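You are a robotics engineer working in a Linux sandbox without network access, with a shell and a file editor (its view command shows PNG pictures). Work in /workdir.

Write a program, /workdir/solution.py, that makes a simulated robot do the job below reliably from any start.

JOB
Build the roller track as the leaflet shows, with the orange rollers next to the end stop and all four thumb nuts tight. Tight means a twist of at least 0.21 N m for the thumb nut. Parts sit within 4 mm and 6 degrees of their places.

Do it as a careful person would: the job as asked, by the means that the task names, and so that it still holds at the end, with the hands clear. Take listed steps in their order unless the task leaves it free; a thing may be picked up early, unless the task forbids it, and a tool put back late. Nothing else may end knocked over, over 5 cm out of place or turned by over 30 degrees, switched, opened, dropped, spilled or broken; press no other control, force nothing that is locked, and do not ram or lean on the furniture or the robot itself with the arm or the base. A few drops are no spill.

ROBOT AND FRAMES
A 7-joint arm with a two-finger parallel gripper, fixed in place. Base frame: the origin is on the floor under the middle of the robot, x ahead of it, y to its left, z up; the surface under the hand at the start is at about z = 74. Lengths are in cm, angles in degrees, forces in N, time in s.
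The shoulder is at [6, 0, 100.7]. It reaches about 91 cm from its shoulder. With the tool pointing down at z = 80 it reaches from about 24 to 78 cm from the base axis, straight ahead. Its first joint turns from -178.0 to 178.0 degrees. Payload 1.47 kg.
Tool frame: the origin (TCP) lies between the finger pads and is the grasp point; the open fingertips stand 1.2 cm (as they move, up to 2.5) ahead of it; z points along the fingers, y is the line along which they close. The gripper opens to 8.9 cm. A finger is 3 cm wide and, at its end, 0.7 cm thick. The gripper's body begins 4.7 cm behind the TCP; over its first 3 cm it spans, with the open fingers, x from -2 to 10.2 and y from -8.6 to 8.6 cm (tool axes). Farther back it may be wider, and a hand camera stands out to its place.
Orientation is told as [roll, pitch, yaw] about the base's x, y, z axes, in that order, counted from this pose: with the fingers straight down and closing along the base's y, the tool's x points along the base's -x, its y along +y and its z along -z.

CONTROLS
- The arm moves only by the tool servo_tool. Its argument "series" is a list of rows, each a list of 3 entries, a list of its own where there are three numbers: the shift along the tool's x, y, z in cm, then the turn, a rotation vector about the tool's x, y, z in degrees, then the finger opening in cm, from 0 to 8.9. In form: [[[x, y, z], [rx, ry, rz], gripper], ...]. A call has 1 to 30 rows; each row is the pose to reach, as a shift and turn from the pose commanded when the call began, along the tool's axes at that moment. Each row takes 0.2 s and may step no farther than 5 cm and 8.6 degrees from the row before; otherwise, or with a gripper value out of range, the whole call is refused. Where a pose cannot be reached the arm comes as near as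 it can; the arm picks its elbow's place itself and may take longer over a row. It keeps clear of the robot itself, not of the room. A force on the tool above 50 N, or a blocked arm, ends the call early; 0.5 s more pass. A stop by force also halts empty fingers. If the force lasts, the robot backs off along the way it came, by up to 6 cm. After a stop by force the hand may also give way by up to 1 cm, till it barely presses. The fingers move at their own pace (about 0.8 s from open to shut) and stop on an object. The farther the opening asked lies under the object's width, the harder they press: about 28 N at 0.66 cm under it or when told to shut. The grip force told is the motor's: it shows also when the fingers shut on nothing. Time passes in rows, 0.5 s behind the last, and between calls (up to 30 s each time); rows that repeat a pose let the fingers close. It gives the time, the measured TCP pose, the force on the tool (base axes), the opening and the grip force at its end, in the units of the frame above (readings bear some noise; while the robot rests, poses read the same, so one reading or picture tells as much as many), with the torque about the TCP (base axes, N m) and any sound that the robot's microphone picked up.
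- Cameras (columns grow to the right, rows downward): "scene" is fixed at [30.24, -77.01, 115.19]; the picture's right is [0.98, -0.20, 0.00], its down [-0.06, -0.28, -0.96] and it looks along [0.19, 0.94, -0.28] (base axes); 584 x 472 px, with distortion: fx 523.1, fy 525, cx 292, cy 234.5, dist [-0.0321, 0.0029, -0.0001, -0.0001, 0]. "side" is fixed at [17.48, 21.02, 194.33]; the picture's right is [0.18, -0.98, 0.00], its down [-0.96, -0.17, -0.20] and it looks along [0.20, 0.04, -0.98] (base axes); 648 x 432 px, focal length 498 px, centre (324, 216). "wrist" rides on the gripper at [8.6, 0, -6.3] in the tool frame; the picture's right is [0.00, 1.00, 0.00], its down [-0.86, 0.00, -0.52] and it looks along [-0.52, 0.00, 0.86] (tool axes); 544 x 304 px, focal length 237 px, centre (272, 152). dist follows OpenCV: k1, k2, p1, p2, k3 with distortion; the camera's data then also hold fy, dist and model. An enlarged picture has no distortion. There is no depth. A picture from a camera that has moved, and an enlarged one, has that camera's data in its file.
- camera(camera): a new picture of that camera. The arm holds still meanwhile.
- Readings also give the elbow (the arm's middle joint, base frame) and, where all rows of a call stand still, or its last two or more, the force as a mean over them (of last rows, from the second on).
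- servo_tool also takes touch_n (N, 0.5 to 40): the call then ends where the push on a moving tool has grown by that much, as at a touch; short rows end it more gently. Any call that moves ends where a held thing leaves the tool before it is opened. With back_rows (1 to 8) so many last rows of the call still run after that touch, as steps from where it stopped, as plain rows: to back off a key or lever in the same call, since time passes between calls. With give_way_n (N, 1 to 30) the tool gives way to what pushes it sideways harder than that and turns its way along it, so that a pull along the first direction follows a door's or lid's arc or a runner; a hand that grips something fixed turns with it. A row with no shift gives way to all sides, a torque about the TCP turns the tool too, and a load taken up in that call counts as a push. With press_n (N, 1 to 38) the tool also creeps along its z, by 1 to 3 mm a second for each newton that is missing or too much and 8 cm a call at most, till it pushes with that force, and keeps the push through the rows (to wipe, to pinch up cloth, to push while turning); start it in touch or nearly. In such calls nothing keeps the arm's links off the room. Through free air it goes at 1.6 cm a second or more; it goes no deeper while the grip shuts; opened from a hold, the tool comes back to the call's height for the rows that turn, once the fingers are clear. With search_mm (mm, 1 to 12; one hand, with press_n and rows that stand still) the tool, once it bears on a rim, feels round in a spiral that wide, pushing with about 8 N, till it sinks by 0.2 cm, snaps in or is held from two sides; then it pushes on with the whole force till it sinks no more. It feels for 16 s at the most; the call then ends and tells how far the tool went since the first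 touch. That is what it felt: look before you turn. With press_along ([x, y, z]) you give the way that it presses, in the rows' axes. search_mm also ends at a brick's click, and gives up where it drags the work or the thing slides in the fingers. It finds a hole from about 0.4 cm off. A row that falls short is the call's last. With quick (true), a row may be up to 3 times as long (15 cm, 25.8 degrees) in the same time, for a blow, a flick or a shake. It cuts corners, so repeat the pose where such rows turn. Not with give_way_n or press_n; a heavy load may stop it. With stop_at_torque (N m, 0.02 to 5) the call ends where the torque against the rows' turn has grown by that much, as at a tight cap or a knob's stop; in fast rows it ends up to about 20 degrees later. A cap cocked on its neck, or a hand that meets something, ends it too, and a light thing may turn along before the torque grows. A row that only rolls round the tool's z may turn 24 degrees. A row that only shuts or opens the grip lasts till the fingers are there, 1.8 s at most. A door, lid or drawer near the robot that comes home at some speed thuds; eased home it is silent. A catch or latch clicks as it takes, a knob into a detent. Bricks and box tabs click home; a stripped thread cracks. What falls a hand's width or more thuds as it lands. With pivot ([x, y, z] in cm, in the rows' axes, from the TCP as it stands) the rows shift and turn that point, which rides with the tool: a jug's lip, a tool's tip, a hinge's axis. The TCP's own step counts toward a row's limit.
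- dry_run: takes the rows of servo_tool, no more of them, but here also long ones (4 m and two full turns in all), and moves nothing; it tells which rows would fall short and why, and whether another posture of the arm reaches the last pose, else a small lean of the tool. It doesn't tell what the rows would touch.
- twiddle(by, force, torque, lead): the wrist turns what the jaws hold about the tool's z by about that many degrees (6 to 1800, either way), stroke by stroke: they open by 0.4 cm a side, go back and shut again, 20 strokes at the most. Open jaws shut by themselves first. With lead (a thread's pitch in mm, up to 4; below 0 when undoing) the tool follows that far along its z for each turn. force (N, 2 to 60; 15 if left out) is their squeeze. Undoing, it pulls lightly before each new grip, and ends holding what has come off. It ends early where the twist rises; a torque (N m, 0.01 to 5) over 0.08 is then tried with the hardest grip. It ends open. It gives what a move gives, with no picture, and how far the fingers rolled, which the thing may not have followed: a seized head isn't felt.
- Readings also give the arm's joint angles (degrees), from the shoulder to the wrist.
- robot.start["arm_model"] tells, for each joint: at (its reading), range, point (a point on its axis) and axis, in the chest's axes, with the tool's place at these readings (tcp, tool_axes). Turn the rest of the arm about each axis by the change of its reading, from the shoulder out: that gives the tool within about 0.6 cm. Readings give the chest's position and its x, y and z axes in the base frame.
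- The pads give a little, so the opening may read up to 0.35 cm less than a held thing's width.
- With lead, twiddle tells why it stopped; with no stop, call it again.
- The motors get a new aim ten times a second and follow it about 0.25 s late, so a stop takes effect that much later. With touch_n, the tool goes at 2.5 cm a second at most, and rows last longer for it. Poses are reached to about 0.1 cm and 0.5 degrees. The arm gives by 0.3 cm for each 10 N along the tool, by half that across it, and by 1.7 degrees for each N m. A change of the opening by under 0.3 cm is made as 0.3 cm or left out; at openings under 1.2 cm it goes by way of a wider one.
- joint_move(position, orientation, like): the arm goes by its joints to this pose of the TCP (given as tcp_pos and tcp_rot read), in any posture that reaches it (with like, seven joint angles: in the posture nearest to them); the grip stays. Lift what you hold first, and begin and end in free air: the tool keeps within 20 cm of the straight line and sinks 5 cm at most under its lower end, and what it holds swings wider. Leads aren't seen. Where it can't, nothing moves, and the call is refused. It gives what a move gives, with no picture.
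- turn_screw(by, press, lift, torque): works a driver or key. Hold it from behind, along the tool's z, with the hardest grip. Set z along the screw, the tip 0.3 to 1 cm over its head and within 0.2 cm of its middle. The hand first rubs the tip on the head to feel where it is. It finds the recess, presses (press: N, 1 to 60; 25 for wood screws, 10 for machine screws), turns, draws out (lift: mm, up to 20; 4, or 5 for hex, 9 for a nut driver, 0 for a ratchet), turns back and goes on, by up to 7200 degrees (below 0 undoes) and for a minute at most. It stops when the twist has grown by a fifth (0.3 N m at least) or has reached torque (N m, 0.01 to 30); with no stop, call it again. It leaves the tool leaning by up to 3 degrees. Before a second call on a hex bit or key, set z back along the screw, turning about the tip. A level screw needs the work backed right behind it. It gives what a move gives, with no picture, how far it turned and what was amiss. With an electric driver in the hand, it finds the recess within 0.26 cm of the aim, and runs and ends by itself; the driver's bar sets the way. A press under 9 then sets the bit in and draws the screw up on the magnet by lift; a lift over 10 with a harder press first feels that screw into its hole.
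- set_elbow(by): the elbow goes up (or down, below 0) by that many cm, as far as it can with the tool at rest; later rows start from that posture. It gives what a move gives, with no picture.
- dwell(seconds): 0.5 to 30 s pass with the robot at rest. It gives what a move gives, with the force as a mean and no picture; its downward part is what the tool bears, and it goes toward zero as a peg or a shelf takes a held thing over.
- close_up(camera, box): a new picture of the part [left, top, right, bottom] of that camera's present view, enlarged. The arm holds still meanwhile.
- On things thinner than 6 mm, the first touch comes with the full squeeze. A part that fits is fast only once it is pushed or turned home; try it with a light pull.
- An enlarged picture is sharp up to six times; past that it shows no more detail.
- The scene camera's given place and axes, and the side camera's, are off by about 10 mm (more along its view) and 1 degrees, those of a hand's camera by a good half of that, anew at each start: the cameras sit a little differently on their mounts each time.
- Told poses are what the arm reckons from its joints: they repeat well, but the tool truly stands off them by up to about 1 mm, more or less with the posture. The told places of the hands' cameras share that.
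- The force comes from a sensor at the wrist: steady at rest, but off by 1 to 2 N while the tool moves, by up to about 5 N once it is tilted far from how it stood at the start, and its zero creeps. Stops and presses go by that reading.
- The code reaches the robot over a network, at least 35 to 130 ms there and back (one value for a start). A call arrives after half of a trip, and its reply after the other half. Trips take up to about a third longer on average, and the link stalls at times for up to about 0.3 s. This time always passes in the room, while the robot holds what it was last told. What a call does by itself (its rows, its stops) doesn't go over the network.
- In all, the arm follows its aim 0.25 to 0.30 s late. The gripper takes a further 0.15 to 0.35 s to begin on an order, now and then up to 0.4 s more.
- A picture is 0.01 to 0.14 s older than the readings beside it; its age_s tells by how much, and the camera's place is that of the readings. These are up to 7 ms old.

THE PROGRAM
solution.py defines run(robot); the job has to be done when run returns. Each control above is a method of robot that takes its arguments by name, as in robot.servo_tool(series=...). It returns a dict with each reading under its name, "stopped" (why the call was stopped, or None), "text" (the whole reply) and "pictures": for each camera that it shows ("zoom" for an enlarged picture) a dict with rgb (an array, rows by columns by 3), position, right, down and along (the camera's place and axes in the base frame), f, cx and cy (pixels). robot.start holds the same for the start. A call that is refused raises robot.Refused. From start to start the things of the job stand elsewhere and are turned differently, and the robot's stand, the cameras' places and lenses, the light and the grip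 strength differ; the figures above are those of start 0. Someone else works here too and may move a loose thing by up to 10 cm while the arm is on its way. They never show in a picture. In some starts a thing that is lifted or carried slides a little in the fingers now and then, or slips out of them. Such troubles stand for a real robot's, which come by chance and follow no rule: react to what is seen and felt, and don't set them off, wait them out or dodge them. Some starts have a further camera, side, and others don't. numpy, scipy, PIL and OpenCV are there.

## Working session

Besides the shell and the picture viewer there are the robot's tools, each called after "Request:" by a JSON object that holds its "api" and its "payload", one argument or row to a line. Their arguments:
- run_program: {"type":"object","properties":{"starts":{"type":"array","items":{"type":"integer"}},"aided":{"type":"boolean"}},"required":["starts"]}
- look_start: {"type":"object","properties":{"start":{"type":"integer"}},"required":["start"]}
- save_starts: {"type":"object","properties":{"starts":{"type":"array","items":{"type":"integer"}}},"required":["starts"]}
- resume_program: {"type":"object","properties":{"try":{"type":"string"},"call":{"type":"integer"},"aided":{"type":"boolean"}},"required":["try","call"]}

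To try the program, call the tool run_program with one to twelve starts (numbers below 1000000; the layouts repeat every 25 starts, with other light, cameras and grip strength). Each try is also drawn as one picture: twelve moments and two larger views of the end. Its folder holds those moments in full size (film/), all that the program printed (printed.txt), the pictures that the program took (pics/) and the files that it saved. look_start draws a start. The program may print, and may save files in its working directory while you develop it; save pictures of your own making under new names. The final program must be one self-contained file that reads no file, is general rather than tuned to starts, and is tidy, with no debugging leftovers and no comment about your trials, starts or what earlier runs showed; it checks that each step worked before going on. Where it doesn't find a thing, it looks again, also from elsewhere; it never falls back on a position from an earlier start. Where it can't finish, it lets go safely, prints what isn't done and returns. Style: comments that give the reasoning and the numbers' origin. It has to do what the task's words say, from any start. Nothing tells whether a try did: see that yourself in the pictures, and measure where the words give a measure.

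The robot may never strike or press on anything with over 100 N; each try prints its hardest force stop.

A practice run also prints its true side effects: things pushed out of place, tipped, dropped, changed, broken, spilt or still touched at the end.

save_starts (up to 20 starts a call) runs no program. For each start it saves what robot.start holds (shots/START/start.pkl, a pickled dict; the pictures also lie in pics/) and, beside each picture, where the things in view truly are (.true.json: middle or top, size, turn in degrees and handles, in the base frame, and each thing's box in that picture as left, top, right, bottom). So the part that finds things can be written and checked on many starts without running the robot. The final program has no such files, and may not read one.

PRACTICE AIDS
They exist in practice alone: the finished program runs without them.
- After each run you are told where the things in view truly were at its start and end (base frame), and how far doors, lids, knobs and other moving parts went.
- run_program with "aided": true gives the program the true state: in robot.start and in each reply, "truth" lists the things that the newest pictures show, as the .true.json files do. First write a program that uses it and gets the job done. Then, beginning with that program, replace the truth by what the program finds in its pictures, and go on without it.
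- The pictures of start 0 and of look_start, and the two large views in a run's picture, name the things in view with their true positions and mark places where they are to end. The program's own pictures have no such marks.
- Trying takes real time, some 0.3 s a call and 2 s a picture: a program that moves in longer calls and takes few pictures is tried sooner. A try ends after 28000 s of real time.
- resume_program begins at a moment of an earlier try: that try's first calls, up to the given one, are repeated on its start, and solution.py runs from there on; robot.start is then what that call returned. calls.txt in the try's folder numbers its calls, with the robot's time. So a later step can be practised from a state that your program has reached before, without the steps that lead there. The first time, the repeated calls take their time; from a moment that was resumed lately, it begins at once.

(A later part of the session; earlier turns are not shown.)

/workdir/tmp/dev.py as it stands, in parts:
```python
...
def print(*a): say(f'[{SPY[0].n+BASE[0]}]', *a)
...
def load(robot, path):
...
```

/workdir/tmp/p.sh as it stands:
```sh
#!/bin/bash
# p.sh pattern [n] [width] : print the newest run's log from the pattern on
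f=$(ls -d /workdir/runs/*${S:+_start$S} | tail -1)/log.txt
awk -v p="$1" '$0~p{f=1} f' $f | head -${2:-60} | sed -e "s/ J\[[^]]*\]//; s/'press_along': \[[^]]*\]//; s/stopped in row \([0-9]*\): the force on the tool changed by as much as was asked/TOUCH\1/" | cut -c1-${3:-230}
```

```bash
cd /workdir && for s in 5 0; do echo "== $s"; awk '/^====/{print $2,$3} /#/{match($0,/p\[[^]]*\]/); p=substr($0,RSTART,RLENGTH); match($0,/J\[[^]]*\]/); j=substr($0,RSTART,RLENGTH); if ($4>=12 || $3=="joint") print $1,p,j}' runs/029_start$s/log.txt | head -$((s==5?46:0)); done; grep -A1 STATE runs/029_start0/log.txt | grep -o 'J\[[^]]*\]' | tr '\n' ' '; python3 -c "
import pickle; print(pickle.load(open('shots/0/start.pkl','rb'))['arm_model']['range'])"
```

```text
== 5
#2 p[ 53.41   8.4  116.12] J[9, -22, 1, 119, 0, 52, 0]
#8 p[ 63.86 -15.35  99.12] J[-21, 34, -6, 67, 28, 91, -117]
#14 p[68.75  1.4  90.71] J[16, 36, -21, 80, 13, 67, -8]
#20 p[ 64.64 -18.03  91.57] J[12, 36, -39, 83, 24, 69, 52]
#26 p[ 62.84 -22.24 101.31] J[18, 12, -42, 108, 12, 39, -8]
#29 p[36.07  0.14 34.13] J[-30, 41, -29, 51, 43, 73, -55]
#34 p[ 0.06  0.02 34.1 ] J[16, -2, -26, 111, 7, 41, -15]
#39 p[-35.95  -0.02  34.12] J[32, 10, -4, 95, -18, 49, 38]
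#44 p[-32.02 -20.88  34.12] J[40, -28, 0, 132, -24, 53, 51]
#49 p[  0.02 -23.1   34.22] J[30, -60, -33, 145, -35, 60, 13]
#54 p[ 32.04 -21.02  34.19] J[48, -54, -74, 104, -40, 65, -23]
rail [0.
#59 p[-27.69 -11.44  26.23] J[68, -21, -45, 136, -29, 30, 21]
#64 p[-29.12  -6.29   6.81] J[60, 34, -44, 107, 30, 50, 1]
#67 p[-29.18  -6.28   2.89] J[57, 38, -40, 107, 33, 47, -1]
#70 p[-0.02  8.35 14.35] J[21, 55, -53, 64, 42, 78, 64]
#73 p[ 1.48  8.51 11.8 ] J[20, 58, -54, 65, 44, 77, 62]
#76 p[1.49 8.37 9.29] J[19, 59, -52, 66, 45, 74, 61]
#78 p[1.5  8.37 8.12] J[19, 59, -51, 67, 45, 73, 60]
#81 p[1.44 8.39 3.68] J[19, 62, -48, 69, 46, 68, 60]
rail [-0.
#85 p[-22.69  -4.28  26.45] J[86, -14, -70, 126, -27, 29, 19]
#90 p[-23.75  -0.43   6.91] J[157, -44, -132, 95, -37, 58, 39]
#93 p[-23.71  -0.44   2.84] J[158, -48, -135, 96, -41, 54, 41]
#96 p[ 0.03 -8.54 14.27] J[129, -14, -137, 117, -12, 53, 88]
#99 p[ 0.01 -8.48 11.85] J[132, -16, -140, 118, -14, 50, 90]
#102 p[ 0.08 -8.59  3.63] J[132, -27, -143, 121, -23, 40, 95]
steel roller
#106 p[ 26.9  -14.1   21.35] J[105, -4, -144, 125, -6, 25, 4]
#113 p[35.98  0.1  34.15] J[116, -43, -140, 54, -8, 65, -37]
#118 p[ 0.03  0.03 34.07] J[107, 4, -119, 111, 13, 41, -19]
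#123 p[-35.94  -0.1   34.15] J[154, -22, -113, 93, -45, 58, 53]
#128 p[-31.9  -20.97  34.15] J[165, 41, -137, 133, 17, 51, 20]
#133 p[ -2.79 -22.76  34.15] J[160, 49, -176, 147, 15, 52, -23]
== 0
J[101, -19, -33, 138, -22, 28, 16] J[98, 23, -25, 94, 16, 35, -10] J[36, 19, -49, 111, 27, 31, -18] J[38, 25, -43, 103, 30, 34, -19] J[38, 24, -38, 105, 30, 26, -20] J[39, 35, -35, 89, 33, 33, -20] J[39, 23, -48, 107, 30, 33, -20] J[40, 30, -37, 98, 32, 30, -21] J[35, -32, -27, 157, -30, 27, 22] J[75, -42, -16, 171, -19, 32, 13] J[42, -40, -23, 171, -31, 26, 21] J[38, -24, 4, 161, 4, 24, -3] J[19, -3, -12, 141, -2, 23, 1] J[47, -8, 23, 132, 7, 25, -6] J[52, 4, 23, 120, -3, 26, 2] J[47, -42, -16, 172, -19, 31, 13] J[96, -32, -33, 163, -34, 29, 24] J[132, -60, -65, 157, -71, 59, 50] J[139, -76, -67, 157, -79, 74, 53] J[137, -71, -67, 157, -77, 69, 52] J[138, -73, -67, 157, -78, 71, 52] [[-175.0, 175.0], [-116.0, 118.0], [-175.0, 175.0], [-3.0, 181.0], [-175.0, 175.0], [-95.0, 178.0], [-175.0, 175.0]]
```

```bash
cd /workdir && echo "== 8"; S=8 tmp/p.sh '====' 48 200 | grep -v 'RECOG\|STATE'
```

```text
== 8
==== rail [0.  8.5 1.8]
  #59 t103 servo 26  p[-22.06  -8.1   26.41] F[0.3, -0.1, 0.3] M[0.01, 0.07, 0.02] w3.16 g0.0 
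SAY [63] the rail is no longer where it was
  #64 t106 servo 4  p[-22.06  -8.1   26.42] F[0.4, -0.1, 0.3] M[0.01, 0.07, 0.02] w3.77 g0.1 
  #65 t108 servo 6  p[-21.35  -9.53  28.97] F[0.5, -0.3, 0.2] M[0.03, 0.08, 0.03] w3.77 g0.0 
==== rail [0.  8.5 1.8]
  #66 t111 servo 11  p[-22.07  -3.66  26.37] F[0.5, -0.3, -0.1] M[0.04, 0.05, 0.03] w3.23 g0.0 
PLAN rail at [-23.58   0.01   1.  ] p-0 tip[ 0.   0.  -0.6] r0/0 sw-25/89 o3.2 cpu0.0
  #71 t118 servo 19  p[-23.57  -0.05   6.88] F[-0.2, 0.0, 0.1] M[0.0, -0.03, 0.01] w3.23 g0.1 
MEASURE rail loose [-0.01  0.01  0.  ] [ 0.    0.   -0.07] q1.00 TRUE[-4.69  0.22  0.  ] yaw178.0 tilt0
  #73 t119 servo 4  p[-23.58   0.02   6.38] F[-0.2, 0.1, 0.2] M[-0.01, -0.02, 0.01] w3.23 g0.0 
  #74 t122 servo 12 {'touch_n': 5} p[-23.56   0.06   2.93] F[-0.3, 0.4, 0.4] M[-0.06, -0.04, 0.01] w3.23 g0.0 
  #75 t124 servo 4  p[-23.57   0.06   2.93] F[-0.2, 0.5, 0.6] M[-0.06, -0.06, 0.0] w2.01 g27.9 
INSPECT rail [-0.1  -0.01  0.01] [ 0.06 -0.08 -0.13] q0.93 TRUE[-4.81  0.28 -0.05] yaw178.0 tilt0
  #77 t131 servo 29  p[-0.05  8.58 14.26] F[-0.2, 0.3, -2.1] M[0.05, -0.04, 0.01] w2.01 g27.7 
INSPECT rail [-0.    0.01 -0.01] [ 0.01 -0.03 -0.03] q0.91 TRUE[-0.07 -4.65 -0.04] yaw-90.0 tilt1
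  #79 t132 servo 4  p[ 0.    8.49 14.08] F[0.0, 0.4, -1.9] M[0.04, 0.0, 0.01] w2.01 g27.8 
  #80 t139 servo 30 {'touch_n': 5} p[-0.04  8.51  8.23] F[-0.3, 0.7, 0.9] M[-0.39, -0.04, 0.01] w2.01 g28.0 
  #81 t141 servo 26 {'touch_n': 5} p[0.04 8.57 7.73] F[-0.4, 0.8, 1.0] M[-0.04, -0.05, 0.01] w2.01 g27.7 TOUCH6
  #82 t142 servo 5 {'press_n': 7} p[0.03 8.58 7.72] F[-1.8, 0.6, 5.1] M[-0.3, 0.03, -0.02] w2.01 g27.5 
  #83 t159 servo 5 {'press_n': 9, 'search_mm': 4} p[-0.18  8.98  7.64] F[-0.8, 4.4, 5.9] M[-0.15, 0.03, -0.03] w2.01 g27.9 the tool went since the first touch: [0.4, 0.19, -0.06]
  #84 t161 servo 24 {'touch_n': 5} p[-0.14  9.1   7.66] F[-1.0, 0.3, 0.9] M[-0.02, -0.04, 0.02] w2.01 g28.2 TOUCH4
  #85 t162 servo 5 {'press_n': 7} p[-0.16  9.13  7.65] F[-2.3, 0.0, 5.9] M[-0.02, 0.05, 0.02] w2.01 g27.6 
  #86 t174 servo 5 {'press_n': 9, 'search_mm': 4} p[-0.61  9.36  3.51] F[-0.4, 0.1, 0.6] M[-0.01, -0.02, 0.02] w2.01 g28.0 the tool went since the first touch: [0.22, 0.47, -4.14]|stopped in row 5: it
LOWER h-0.17 [ 0.89 -0.87]
  #87 t175 servo 4  p[-0.61  9.36  3.51] F[-0.4, 0.1, -0.2] M[-0.01, -0.05, -0.01] w2.55 g0.0 
  #88 t177 servo 6  p[-0.05  9.32  7.43] F[0.3, 0.2, 0.3] M[-0.03, 0.05, 0.01] w2.55 g0.0 
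MEASURE rail fitted [-0.19 -0.01  0.13] [0.   0.   0.88] q0.15 TRUE[ 1.04 -3.69  0.  ] yaw-88.0 tilt0
  #90 t183 servo 27  p[ 0.    5.73 20.18] F[0.0, -0.6, 0.1] M[0.08, 0.01, 0.03] w2.55 g0.1 
SAY [94] the rail is not in its place
  #95 t185 servo 4  p[ 0.01  5.73 20.19] F[0.1, -0.4, 0.1] M[0.06, 0.03, 0.03] w3.16 g0.0 
  #96 t187 servo 5  p[ 0.05  4.32 22.81] F[0.2, -0.3, 0.4] M[0.05, 0.05, 0.02] w3.16 g0.0 
  #97 t192 servo 20  p[36.    0.   34.15] F[0.4, -0.5, 0.3] M[0.08, 0.07, 0.03] w0.71 g0.1 
  #102 t197 servo 20  p[-0.03 -0.02 34.2 ] F[0.2, -0.5, 0.4] M[0.08, 0.06, 0.03] w0.71 g0.1 
  #107 t202 servo 20  p[-36.     0.01  34.2 ] F[0.2, -0.1, 0.7] M[0.02, 0.08, 0.0] w0.71 g0.1 
  #112 t206 servo 16  p[-32.04 -21.03  34.12] F[0.2, -0.6, 0.8] M[0.09, 0.09, 0.04] w0.71 g0.0 
  #117 t211 servo 19  p[ -0.05 -22.96  34.22] F[0.1, -0.1, 0.5] M[0.02, 0.06, 0.0] w0.71 g0.1 
  #122 t214 servo 19  p[  7.29 -22.54  34.22] F[0.5, -0.2, 0.2] M[0.03, 0.08, 0.01] w0.71 g0.0 out of reach, approached as far as the arm can: row 6 (row 6: the arm would meet the robot's body; short 
  #123 t214 servo 11  p[  7.45 -22.53  34.23] F[0.3, -0.3, 0.1] M[0.05, 0.05, 0.02] w0.71 g0.1 out of reach, approached as far as the arm can: row 1 (row 1: the arm would meet the robot's body; short 
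SAY [123] the arm fell short
  #124 t216 servo 4  p[  7.45 -22.53  34.23] F[0.3, -0.5, 0.0] M[0.07, 0.05, 0.03] w1.33 g0.2 
  #125 t217 servo 6  p[  7.37 -22.6   34.44] F[0.8, -0.5, 0.8] M[0.07, 0.17, 0.03] w1.33 g0.1 out of reach, approached as far as the arm can: row 1 (row 1: the arm would meet the robot's body; short b
  #126 t218 servo 5  p[  7.38 -22.72  34.65] F[0.7, -1.0, 0.3] M[0.14, 0.12, 0.07] w1.33 g0.0 out of reach, approached as far as the arm can: row 1 (row 1: the arm would meet the robot's body; short b
SAY [126] the arm fell short
```

```bash
cd /workdir && echo "== 6"; S=6 tmp/p.sh '====' 36 200 | grep -v 'RECOG\|STATE'; echo "== 3";  S=3 tmp/p.sh '====' 52 200 | grep -v 'RECOG\|STATE' | tail -n +3
```

```text
== 6
==== rail [0.  8.5 1.8]
  #59 t103 servo 26  p[-22.84 -12.69  26.46] F[-0.1, -0.4, -0.2] M[0.05, -0.02, 0.01] w3.17 g0.0 
PLAN rail at [-24.49  -7.63   1.  ] p-0 tip[ 0.   0.  -0.6] r0/0 sw-29/89 o3.2 cpu0.1
  #64 t109 servo 19  p[-24.49  -7.59   6.96] F[-0.2, -0.1, 0.1] M[0.01, -0.02, 0.0] w3.17 g0.1 
MEASURE rail loose [0.05 0.02 0.  ] [ 0.    0.   -0.07] q0.63 TRUE[-1.38  0.12  0.01] yaw-4.0 tilt0
  #66 t111 servo 4  p[-24.45  -7.61   6.38] F[0.0, 0.0, 0.3] M[0.0, 0.01, 0.0] w3.17 g0.2 
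  #67 t114 servo 12 {'touch_n': 5} p[-24.44  -7.62   2.9 ] F[-0.1, 0.0, 0.2] M[0.0, -0.02, 0.0] w3.17 g0.0 
  #68 t116 servo 4  p[-24.44  -7.62   2.91] F[-0.1, 0.1, 0.2] M[0.02, 0.0, 0.0] w1.99 g27.1 
INSPECT rail [-1.42  0.02  0.06] [-0.07 -0.23 -0.09] q0.96 TRUE[-1.46  0.19 -0.  ] yaw-4.0 tilt0
  #70 t123 servo 30  p[-0.07  8.45 14.32] F[-0.1, 0.0, -1.8] M[0.02, -0.01, 0.0] w1.99 g26.7 
INSPECT rail [-0.04  0.01  0.05] [-0.14  0.01 -0.06] q0.62 TRUE[-0.01 -1.49 -0.02] yaw90.0 tilt1
  #72 t124 servo 4  p[-0.01  8.51 14.13] F[-0.1, 0.0, -1.9] M[0.03, -0.01, -0.01] w1.99 g26.7 
  #73 t126 servo 30 {'touch_n': 5} p[ 0.05  8.47 13.6 ] F[-0.1, -0.1, -1.7] M[0.04, -0.02, 0.0] w1.99 g26.7 TOUCH6
  #74 t128 servo 5 {'press_n': 7} p[ 0.05  8.48 13.6 ] F[-1.9, -0.6, 5.8] M[0.04, 0.06, -0.03] w1.99 g26.7 
INSPECT rail [-0.05  0.02  0.03] [-0.06  0.07 -0.13] q0.62 TRUE[-0.04 -1.47  0.03] yaw90.0 tilt1
  #76 t137 servo 5 {'press_n': 9, 'search_mm': 4} p[0.85 8.53 8.65] F[0.0, -0.1, 1.3] M[-0.07, -0.03, -0.01] w1.99 g27.2 the tool went since the first touch: [0.03, -0.81, -4.97]|stopped in row 5: it 
  #77 t139 servo 29 {'touch_n': 5} p[0.71 8.53 8.56] F[0.4, 1.3, 1.2] M[0.05, 0.0, 0.02] w1.99 g27.0 TOUCH4
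  #78 t140 servo 5 {'press_n': 7} p[0.85 8.61 8.61] F[-2.0, 1.5, 5.4] M[-0.35, 0.05, -0.07] w1.99 g26.5 
  #79 t157 servo 5 {'press_n': 9, 'search_mm': 4} p[1.24 8.84 8.63] F[1.9, 3.4, 6.9] M[-0.26, 0.03, 0.17] w1.99 g26.5 the tool went since the first touch: [0.25, -0.38, 0.04]
SAY [79] the rail does not go in
  #80 t159 servo 8 {'give_way_n': 4} p[ 0.32  8.29 10.35] F[-0.1, 0.1, -1.7] M[0.01, 0.0, -0.01] w1.99 g26.8 
  #81 t162 servo 8 {'give_way_n': 4} p[ 0.19  8.52 12.77] F[0.0, -3.0, -2.2] M[-0.16, -0.01, -0.04] w1.99 g26.7 
  #82 t164 servo 8 {'give_way_n': 4} p[ 0.22  8.4  14.97] F[0.2, -4.6, -3.4] M[-0.44, -0.02, -0.05] w1.99 g26.5 
  #83 t170 servo 30  p[-24.85  -7.65   5.55] F[0.5, 0.2, 0.9] M[-0.06, -0.49, 0.03] w1.99 g27.2 
  #84 t172 servo 4  p[-24.52  -7.71   4.78] F[0.0, 0.1, -0.2] M[0.0, -0.28, 0.01] w1.99 g27.4 
  #85 t175 servo 13 {'touch_n': 4} p[-24.45  -7.6    2.76] F[1.2, -1.1, 3.2] M[0.05, 0.38, 0.01] w1.99 g26.9 TOUCH13
  #86 t176 servo 4  p[-24.49  -7.63   2.77] F[-0.2, 0.0, 0.1] M[0.01, -0.02, -0.01] w2.57 g0.1 
  #87 t178 servo 6  p[-24.5   -7.62   6.75] F[0.0, 0.0, 0.1] M[-0.01, -0.01, 0.0] w2.57 g0.1 
==== rail [0.  8.5 1.8]
  #88 t183 servo 19  p[-22.81 -11.21  26.35] F[-0.2, -0.4, 0.2] M[0.03, -0.02, 0.0] w3.17 g0.1 
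SAY [92] the rail is no longer where it was
  #93 t187 servo 4  p[-22.81 -11.22  26.35] F[-0.2, -0.2, 0.1] M[0.01, -0.02, -0.01] w3.77 g0.1 
== 3
  #60 t106 servo 4  p[-21.97  -6.05  26.37] F[0.3, 0.4, -0.3] M[-0.04, 0.0, -0.01] w3.25 g0.0 
PLAN rail at [-23.55  -2.34   1.  ] p-0 tip[0.  0.  0.9] r0/0 sw-26/85 o3.2 cpu3.1
  #65 t115 servo 18  p[-23.63  -2.37   8.41] F[-0.3, 0.0, -0.4] M[-0.01, -0.05, 0.0] w3.25 g0.1 
MEASURE rail loose [0.04 0.05 0.  ] [0.   0.   0.04] q1.00 TRUE[ 0.1  -0.08 -0.02] yaw-1.0 tilt0
  #67 t117 servo 4  p[-23.56  -2.37   7.93] F[0.4, 0.0, -0.4] M[-0.01, 0.05, 0.0] w3.25 g0.1 
  #68 t120 servo 12 {'touch_n': 5} p[-23.57  -2.32   4.41] F[0.0, 0.2, -0.4] M[-0.05, -0.01, 0.0] w3.25 g0.0 
  #69 t122 servo 4  p[-23.57  -2.31   4.42] F[0.1, -0.1, -0.4] M[-0.04, -0.01, 0.0] w2.01 g27.3 
INSPECT rail [0.04 0.04 0.02] [ 0.04 -0.03  0.11] q1.00 TRUE[ 0.08 -0.14 -0.05] yaw-1.0 tilt0
  #71 t129 servo 30  p[-0.04  7.34 15.64] F[0.2, 0.3, -2.5] M[-0.06, 0.02, -0.01] w2.01 g27.7 
  #72 t130 servo 1  p[-0.03  7.33 15.66] F[0.2, 0.2, -2.6] M[-0.04, 0.02, -0.01] w2.01 g28.2 
INSPECT rail [-0.   -0.01 -0.01] [-0.04  0.06 -0.03] q1.00 TRUE[ 0.09 -0.08 -0.06] yaw90.0 tilt12
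  #74 t131 servo 4  p[-0.    7.35 15.48] F[0.2, 0.1, -2.5] M[-0.02, 0.02, 0.0] w2.01 g27.5 
  #75 t134 servo 11 {'touch_n': 5} p[ 0.01  7.48 14.06] F[0.4, -0.3, -2.5] M[0.09, 0.03, -0.08] w2.01 g28.2 TOUCH11
LOWER h8.94 [0.   0.29]
  #76 t138 servo 17  p[ 0.02  6.89 13.98] F[-4.0, 0.6, 0.8] M[0.03, 0.47, -0.02] w2.08 g27.2 
  #77 t142 servo 17  p[ 0.01  8.08 14.07] F[-0.3, -0.6, -2.7] M[-0.02, -0.02, -0.02] w2.08 g28.0 
  #78 t144 servo 11 {'touch_n': 5} p[ 0.04  8.07 13.45] F[-0.3, 0.1, -0.5] M[-0.04, -0.05, 0.0] w2.08 g28.5 TOUCH7
  #79 t147 servo 12  p[ 0.06  7.44 13.44] F[0.9, -2.3, 0.1] M[-0.21, 0.38, 0.02] w2.11 g28.1 
  #80 t150 servo 12  p[ 0.03  8.08 13.47] F[-0.5, -1.7, -0.9] M[-0.05, -0.02, -0.05] w2.11 g27.7 
  #81 t152 servo 8 {'touch_n': 5} p[ 0.03  8.06 13.47] F[0.0, -1.1, -0.6] M[-0.03, -0.08, 0.01] w2.11 g27.8 TOUCH5
  #82 t154 servo 11  p[ 0.03  7.49 13.44] F[2.8, -1.7, -0.4] M[-0.17, 0.29, -0.24] w2.11 g28.0 
  #83 t158 servo 12  p[ 0.01  8.13 13.52] F[1.0, -2.4, -0.8] M[-0.03, -0.08, -0.01] w2.11 g27.9 
  #84 t159 servo 8 {'touch_n': 5} p[ 0.01  8.12 13.52] F[0.2, -1.2, -0.4] M[-0.05, -0.02, -0.06] w2.11 g28.1 TOUCH5
HOOK 12.25 h8.37
  #85 t160 servo 30 {'touch_n': 5} p[ 0.02  8.08 13.52] F[0.7, -2.4, -1.6] M[0.02, -0.09, -0.01] w2.11 g28.0 TOUCH4
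  #86 t162 servo 5 {'press_n': 7} p[ 0.01  8.09 13.52] F[-1.3, -3.2, 4.5] M[0.13, -0.01, -0.02] w2.08 g27.7 
  #87 t174 servo 5 {'press_n': 9, 'search_mm': 4} p[0.13 8.03 5.36] F[0.0, 1.3, -1.0] M[-0.04, -0.02, 0.0] w2.08 g27.3 the tool went since the first touch: [-0.07, -0.11, -8.15]|stopped in row 5: it s
  #88 t176 servo 5 {'touch_n': 5} p[0.16 8.   5.37] F[1.2, 1.2, 0.3] M[-0.16, 0.17, -0.03] w2.08 g27.9 TOUCH4
  #89 t177 servo 5 {'press_n': 7} p[0.16 8.03 5.37] F[-2.5, 0.7, 5.5] M[-0.25, 0.24, 0.0] w2.08 g27.6 
SAY [89] the rail does not go in
  #90 t180 servo 8 {'give_way_n': 4} p[0.12 7.96 7.12] F[-4.1, -1.6, -2.9] M[-0.15, 0.2, -0.02] w2.08 g27.6 
  #91 t182 servo 8 {'give_way_n': 4} p[0.04 8.01 9.38] F[-4.5, -1.9, -3.2] M[-0.09, 0.31, -0.02] w2.08 g27.6 
  #92 t184 servo 8 {'give_way_n': 4} p[ 0.05  8.04 11.83] F[-6.2, -1.7, -3.2] M[-0.07, 0.27, -0.05] w2.08 g27.8 
  #93 t186 servo 8 {'give_way_n': 4} p[-0.03  8.02 14.18] F[-4.4, -2.2, -4.1] M[-0.14, 0.23, -0.16] w2.08 g27.9 
  #94 t189 servo 8 {'give_way_n': 4} p[-0.15  8.34 16.81] F[-0.1, 0.2, -2.4] M[-0.03, -0.03, 0.0] w2.08 g27.5 
  #95 t195 servo 29  p[-22.97  -4.44   9.38] F[-0.3, 0.0, -2.7] M[-0.02, -0.03, 0.01] w2.08 g28.3 out of reach, approached as far as the arm can: row 25 (row 25: the arm is stretched; short by 1.4 cm 
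  #96 t195 servo 5  p[-23.1   -4.34   9.25] F[-0.4, 0.4, -2.4] M[-0.05, -0.05, 0.0] w2.08 g27.0 out of reach, approached as far as the arm can: row 1 (row 1: the arm is stretched; short by 1.6 cm and 
SAY [96] the arm fell short
  #97 t196 servo 8 {'give_way_n': 4} p[-23.05  -4.37   9.17] F[-0.2, 0.3, -2.6] M[-0.06, -0.02, 0.0] w2.08 g27.7 out of reach, approached as far as the arm can: row 1 (row 1: the arm is stretched; sho
SAY [97] the rail is stuck
  #98 t197 servo 8 {'give_way_n': 4} p[-23.05  -4.36   9.18] F[-0.1, 0.1, -2.5] M[-0.03, -0.01, 0.0] w2.08 g27.8 out of reach, approached as far as the arm can: row 1 (row 1: the arm is stretched; sho
SAY [98] the rail is stuck
  #99 t198 servo 8 {'give_way_n': 4} p[-23.05  -4.36   9.18] F[0.0, 0.1, -2.6] M[-0.04, -0.01, -0.01] w2.08 g27.6 out of reach, approached as far as the arm can: row 1 (row 1: the arm is stretched; sh
SAY [99] the rail is stuck
  #100 t199 servo 8 {'give_way_n': 4} p[-23.05  -4.36   9.18] F[0.0, 0.2, -2.6] M[-0.04, 0.0, 0.0] w2.08 g27.6 out of reach, approached as far as the arm can: row 1 (row 1: the arm is stretched; short
SAY [100] the rail is stuck
```

```bash
cd /workdir && echo "== 0"; S=0 tmp/p.sh '==== nut' 24 180 | grep -v 'RECOG\|STATE'; S=0 tmp/p.sh '#40[0-9] ' 22 180 | grep -v 'RECOG\|STATE';  echo "== 7"; grep -v '^  #\|STATE' runs/029_start7/log.txt | awk '/==== sleeve/{n++} n>=4' | head -32 | cut -c1-150
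```

```text
== 0
==== nut [-15.    8.5   9. ]
  #344 t655 servo 22  p[ -4.78 -23.91  13.87] F[0.3, 0.2, -0.1] M[-0.02, 0.06, 0.0] w4.1 g0.0 
PLAN nut at [ -4.6  -22.69   0.  ] p-0 tip[ 0.    0.   -0.53] r0/0 sw-6/85 o4.1 cpu0.8
  #349 t660 servo 15  p[ -4.59 -22.69   5.94] F[0.5, 0.2, 0.1] M[-0.02, 0.09, 0.0] w4.1 g0.1 
MEASURE nut loose [-0.01  0.    0.  ] [0. 0. 0.] q1.00 
  #351 t662 servo 4  p[ -4.57 -22.65   5.53] F[0.2, 0.1, 0.2] M[-0.01, 0.06, 0.0] w4.1 g0.1 
  #352 t665 servo 12 {'touch_n': 5} p[ -4.58 -22.69   1.96] F[-0.1, 0.3, 0.2] M[-0.04, 0.01, 0.0] w4.1 g0.0 
  #353 t667 servo 4  p[ -4.58 -22.69   1.96] F[0.1, 0.1, 0.2] M[0.0, 0.03, 0.0] w2.88 g28.1 
INSPECT nut [-0.06 -0.05  0.05] [-0.14  0.37 -0.  ] q0.90 
  #355 t673 servo 30  p[-15.07   8.44  13.48] F[0.5, 0.4, 0.1] M[-0.04, 0.09, -0.01] w2.88 g28.1 
  #356 t674 servo 1  p[-15.07   8.44  13.48] F[0.5, 0.4, 0.2] M[-0.05, 0.09, 0.0] w2.88 g28.0 
INSPECT nut [ 0.01 -0.01  0.01] [-0.05 -0.18  0.  ] q0.90 
  #358 t676 servo 4  p[-15.04   8.46  13.2 ] F[0.2, 0.3, 0.0] M[-0.04, 0.05, 0.0] w2.88 g27.7 
  #359 t678 servo 11 {'touch_n': 5} p[-15.02   8.55  12.56] F[-0.2, 0.1, 0.2] M[-0.04, 0.09, 0.0] w2.88 g27.7 TOUCH7
  #360 t679 servo 5 {'press_n': 7} p[-15.02   8.5   12.01] F[0.3, 0.1, -0.1] M[0.0, 0.1, 0.0] w2.88 g28.2 
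LOWER h1.04 [0. 0.]
  #361 t681 servo 4  p[-15.02   8.5   12.01] F[0.3, 0.0, -0.1] M[0.01, 0.07, 0.0] w3.46 g0.1 
  #362 t683 servo 6  p[-15.02   8.51  15.95] F[0.2, 0.3, 0.0] M[-0.02, 0.06, 0.0] w3.46 g0.0 
MEASURE nut fitted [-0.02  0.03 -0.34] [0. 0. 0.] q0.98 
  #364 t688 servo 25  p[-14.63   4.39  28.14] F[-0.1, 0.3, 0.1] M[-0.04, 0.01, -0.03] w3.46 g0.1 
SAY [368] the nut is not in its place
  #369 t690 servo 4  p[-14.63   4.39  28.14] F[0.0, 0.4, 0.2] M[-0.06, 0.03, -0.02] w4.03 g0.1 
  #401 t729 servo 26  p[-23.42 -21.58  13.91] F[0.2, 0.4, 0.1] M[-0.05, 0.06, 0.0] w4.1 g0.0 
PLAN nut at [-23.83 -20.25   0.  ] p-0 tip[ 0.    0.   -0.53] r0/0 sw-7/85 o4.1 cpu0.7
  #406 t734 servo 15  p[-23.9  -20.29   5.95] F[0.2, 0.3, 0.5] M[-0.04, 0.04, -0.01] w4.1 g0.2 
MEASURE nut loose [-0.   -0.01  0.  ] [0. 0. 0.] q0.98 TRUE[-0.07  0.01  0.01] yaw136.0 tilt0
  #408 t736 servo 4  p[-23.86 -20.25   5.46] F[0.2, 0.3, 0.5] M[-0.04, 0.04, 0.0] w4.1 g0.0 
  #409 t739 servo 12 {'touch_n': 5} p[-23.85 -20.21   2.02] F[0.2, 0.1, 0.4] M[-0.02, 0.05, -0.01] w4.1 g0.1 
  #410 t740 servo 4  p[-23.85 -20.21   2.03] F[0.3, 0.1, 0.8] M[-0.02, 0.07, -0.01] w2.88 g27.8 
INSPECT nut [-0.08 -0.05  0.01] [-0.28  0.17  0.  ] q0.94 TRUE[-0.11 -0.05 -0.01] yaw135.0 tilt1
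  #412 t747 servo 27  p[-15.05   8.42  13.4 ] F[0.3, 0.1, -0.1] M[-0.01, 0.06, -0.01] w2.88 g28.5 
INSPECT nut [-0.   -0.    0.01] [-0.05 -0.06 -0.  ] q0.94 TRUE[ 0.03 -0.05  0.03] yaw-149.0 tilt1
  #414 t748 servo 4  p[-15.02   8.61  13.33] F[-0.1, -0.1, 2.9] M[-0.04, 0.07, -0.01] w2.88 g27.8 
  #415 t749 servo 11 {'touch_n': 5} p[-15.02   8.59  13.31] F[0.6, 0.4, 0.8] M[-0.02, 0.09, -0.01] w2.88 g27.9 TOUCH4
  #416 t751 servo 5 {'press_n': 7} p[-14.99   8.55  13.32] F[-1.0, -0.1, 7.3] M[-0.07, 0.15, 0.0] w2.88 g28.6 
INSPECT nut [ 0.02 -0.    0.02] [ 0.26  0.   -0.  ] q0.94 TRUE[0.   0.01 0.  ] yaw-150.0 tilt0
  #418 t768 servo 5 {'press_n': 9, 'search_mm': 4} p[-15.11   8.58  13.21] F[0.1, -2.8, 9.2] M[-0.08, 0.19, 0.01] w2.81 g27.5 the tool went since the first touch: [-0.05, 0.11, -0.
SAY [418] the nut does not go in
  #419 t774 servo 26  p[-23.66 -20.41   3.72] F[0.3, 0.1, -0.2] M[0.0, 0.06, -0.02] w2.81 g27.9 
  #420 t775 servo 4  p[-23.9  -20.26   3.95] F[0.3, 0.2, -0.2] M[-0.02, 0.06, -0.02] w2.81 g28.2 
  #421 t778 servo 13 {'touch_n': 4} p[-23.81 -20.27   1.9 ] F[0.1, 0.3, 1.2] M[-0.05, 0.01, -0.01] w2.81 g27.9 TOUCH13
  #422 t780 servo 4  p[-23.81 -20.27   1.9 ] F[-0.1, 0.1, 0.3] M[-0.01, 0.01, -0.01] w3.49 g0.1 
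  #423 t782 servo 6  p[-23.83 -20.28   5.89] F[0.4, 0.1, 0.2] M[-0.01, 0.08, -0.02] w3.49 g0.0 
== 7
==== sleeve [15.  -8.5  5.1]
RECOGNISE 19 cpu1.0
PLAN sleeve at [21.   -3.02  0.7 ] p-0 tip[ 0.   0.  -0.5] r0/0 sw-29/13 o3.2 cpu0.7
MEASURE sleeve loose [0. 0. 0.] [0. 0. 0.] q0.00 TRUE[-4.2  -3.45  0.02] yaw-32.0 tilt0
SAY [296] the sleeve is no longer where it was
==== sleeve [15.  -8.5  5.1]
RECOGNISE 19 cpu0.7
SAY [303] the sleeve is no longer where it was
==== sleeve [15.  -8.5  5.1]
RECOGNISE 19 cpu0.9
PLAN sleeve at [20.56 -8.34  0.7 ] p-0 tip[ 0.   0.  -0.5] r0/0 sw-41/13 o3.2 cpu0.5
MEASURE sleeve loose [-0.03 -0.03  0.  ] [0. 0. 0.] q0.99 TRUE[-0.12 -0.    0.02] yaw-32.0 tilt0
INSPECT sleeve [-0.   -0.03  0.04] [-0.13  0.2   0.  ] q0.99 TRUE[-0.17  0.05  0.06] yaw-32.0 tilt0
INSPECT sleeve [ 0. -0. -0.] [ 0.08 -0.06 -0.  ] q0.95 TRUE[-0.09 -0.01  0.04] yaw28.0 tilt0
LOWER h-0.01 [0.01 0.08]
MEASURE sleeve fitted [0.02 0.1  0.02] [ 0.  0. -0.] q1.00 TRUE[-0.09  0.07  0.02] yaw28.0 tilt0
==== bar [-0.   8.5  7.4]
RECOGNISE 19 cpu1.7
SAY [330] the bar is no longer where it was
==== bar [-0.   8.5  7.4]
RECOGNISE 19 cpu1.7
PLAN bar at [-32.16  -1.96   0.  ] p-0 tip[ 0.    0.   -0.55] r0/0 sw-30/-81 o3.4000000000000004 cpu0.1
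MEASURE bar loose [-0. -0.  0.] [ 0.    0.   -0.09] q1.00 TRUE[-1.7  -1.23  0.02] yaw38.0 tilt0
INSPECT bar [-0.   -0.03 -0.03] [ 0.01  0.2  -0.03] q1.00 TRUE[-1.7  -1.24  0.04] yaw38.0 tilt0
INSPECT bar [-0.    0.01 -0.01] [-0.    0.06 -0.05] q0.96 TRUE[-1.52  1.43  0.09] yaw-45.0 tilt0
LOWER h0.13 [-0.71 -0.39]
MEASURE bar fitted [-0.03 -0.45  1.69] [ 0.    0.   -3.01] q0.57 TRUE[-2.12  1.64  0.62] yaw-47.0 tilt13
SAY [357] the bar is not in its place
RECOGNISE 18 cpu3.5
==== bar [-0.   8.5  7.4]
RECOGNISE 18 cpu2.4
PLAN bar at [-40.29   4.1    0.  ] p-0 tip[ 0.    0.   -0.55] r0/0 sw-27/-81 o3.4000000000000004 cpu0.1
```

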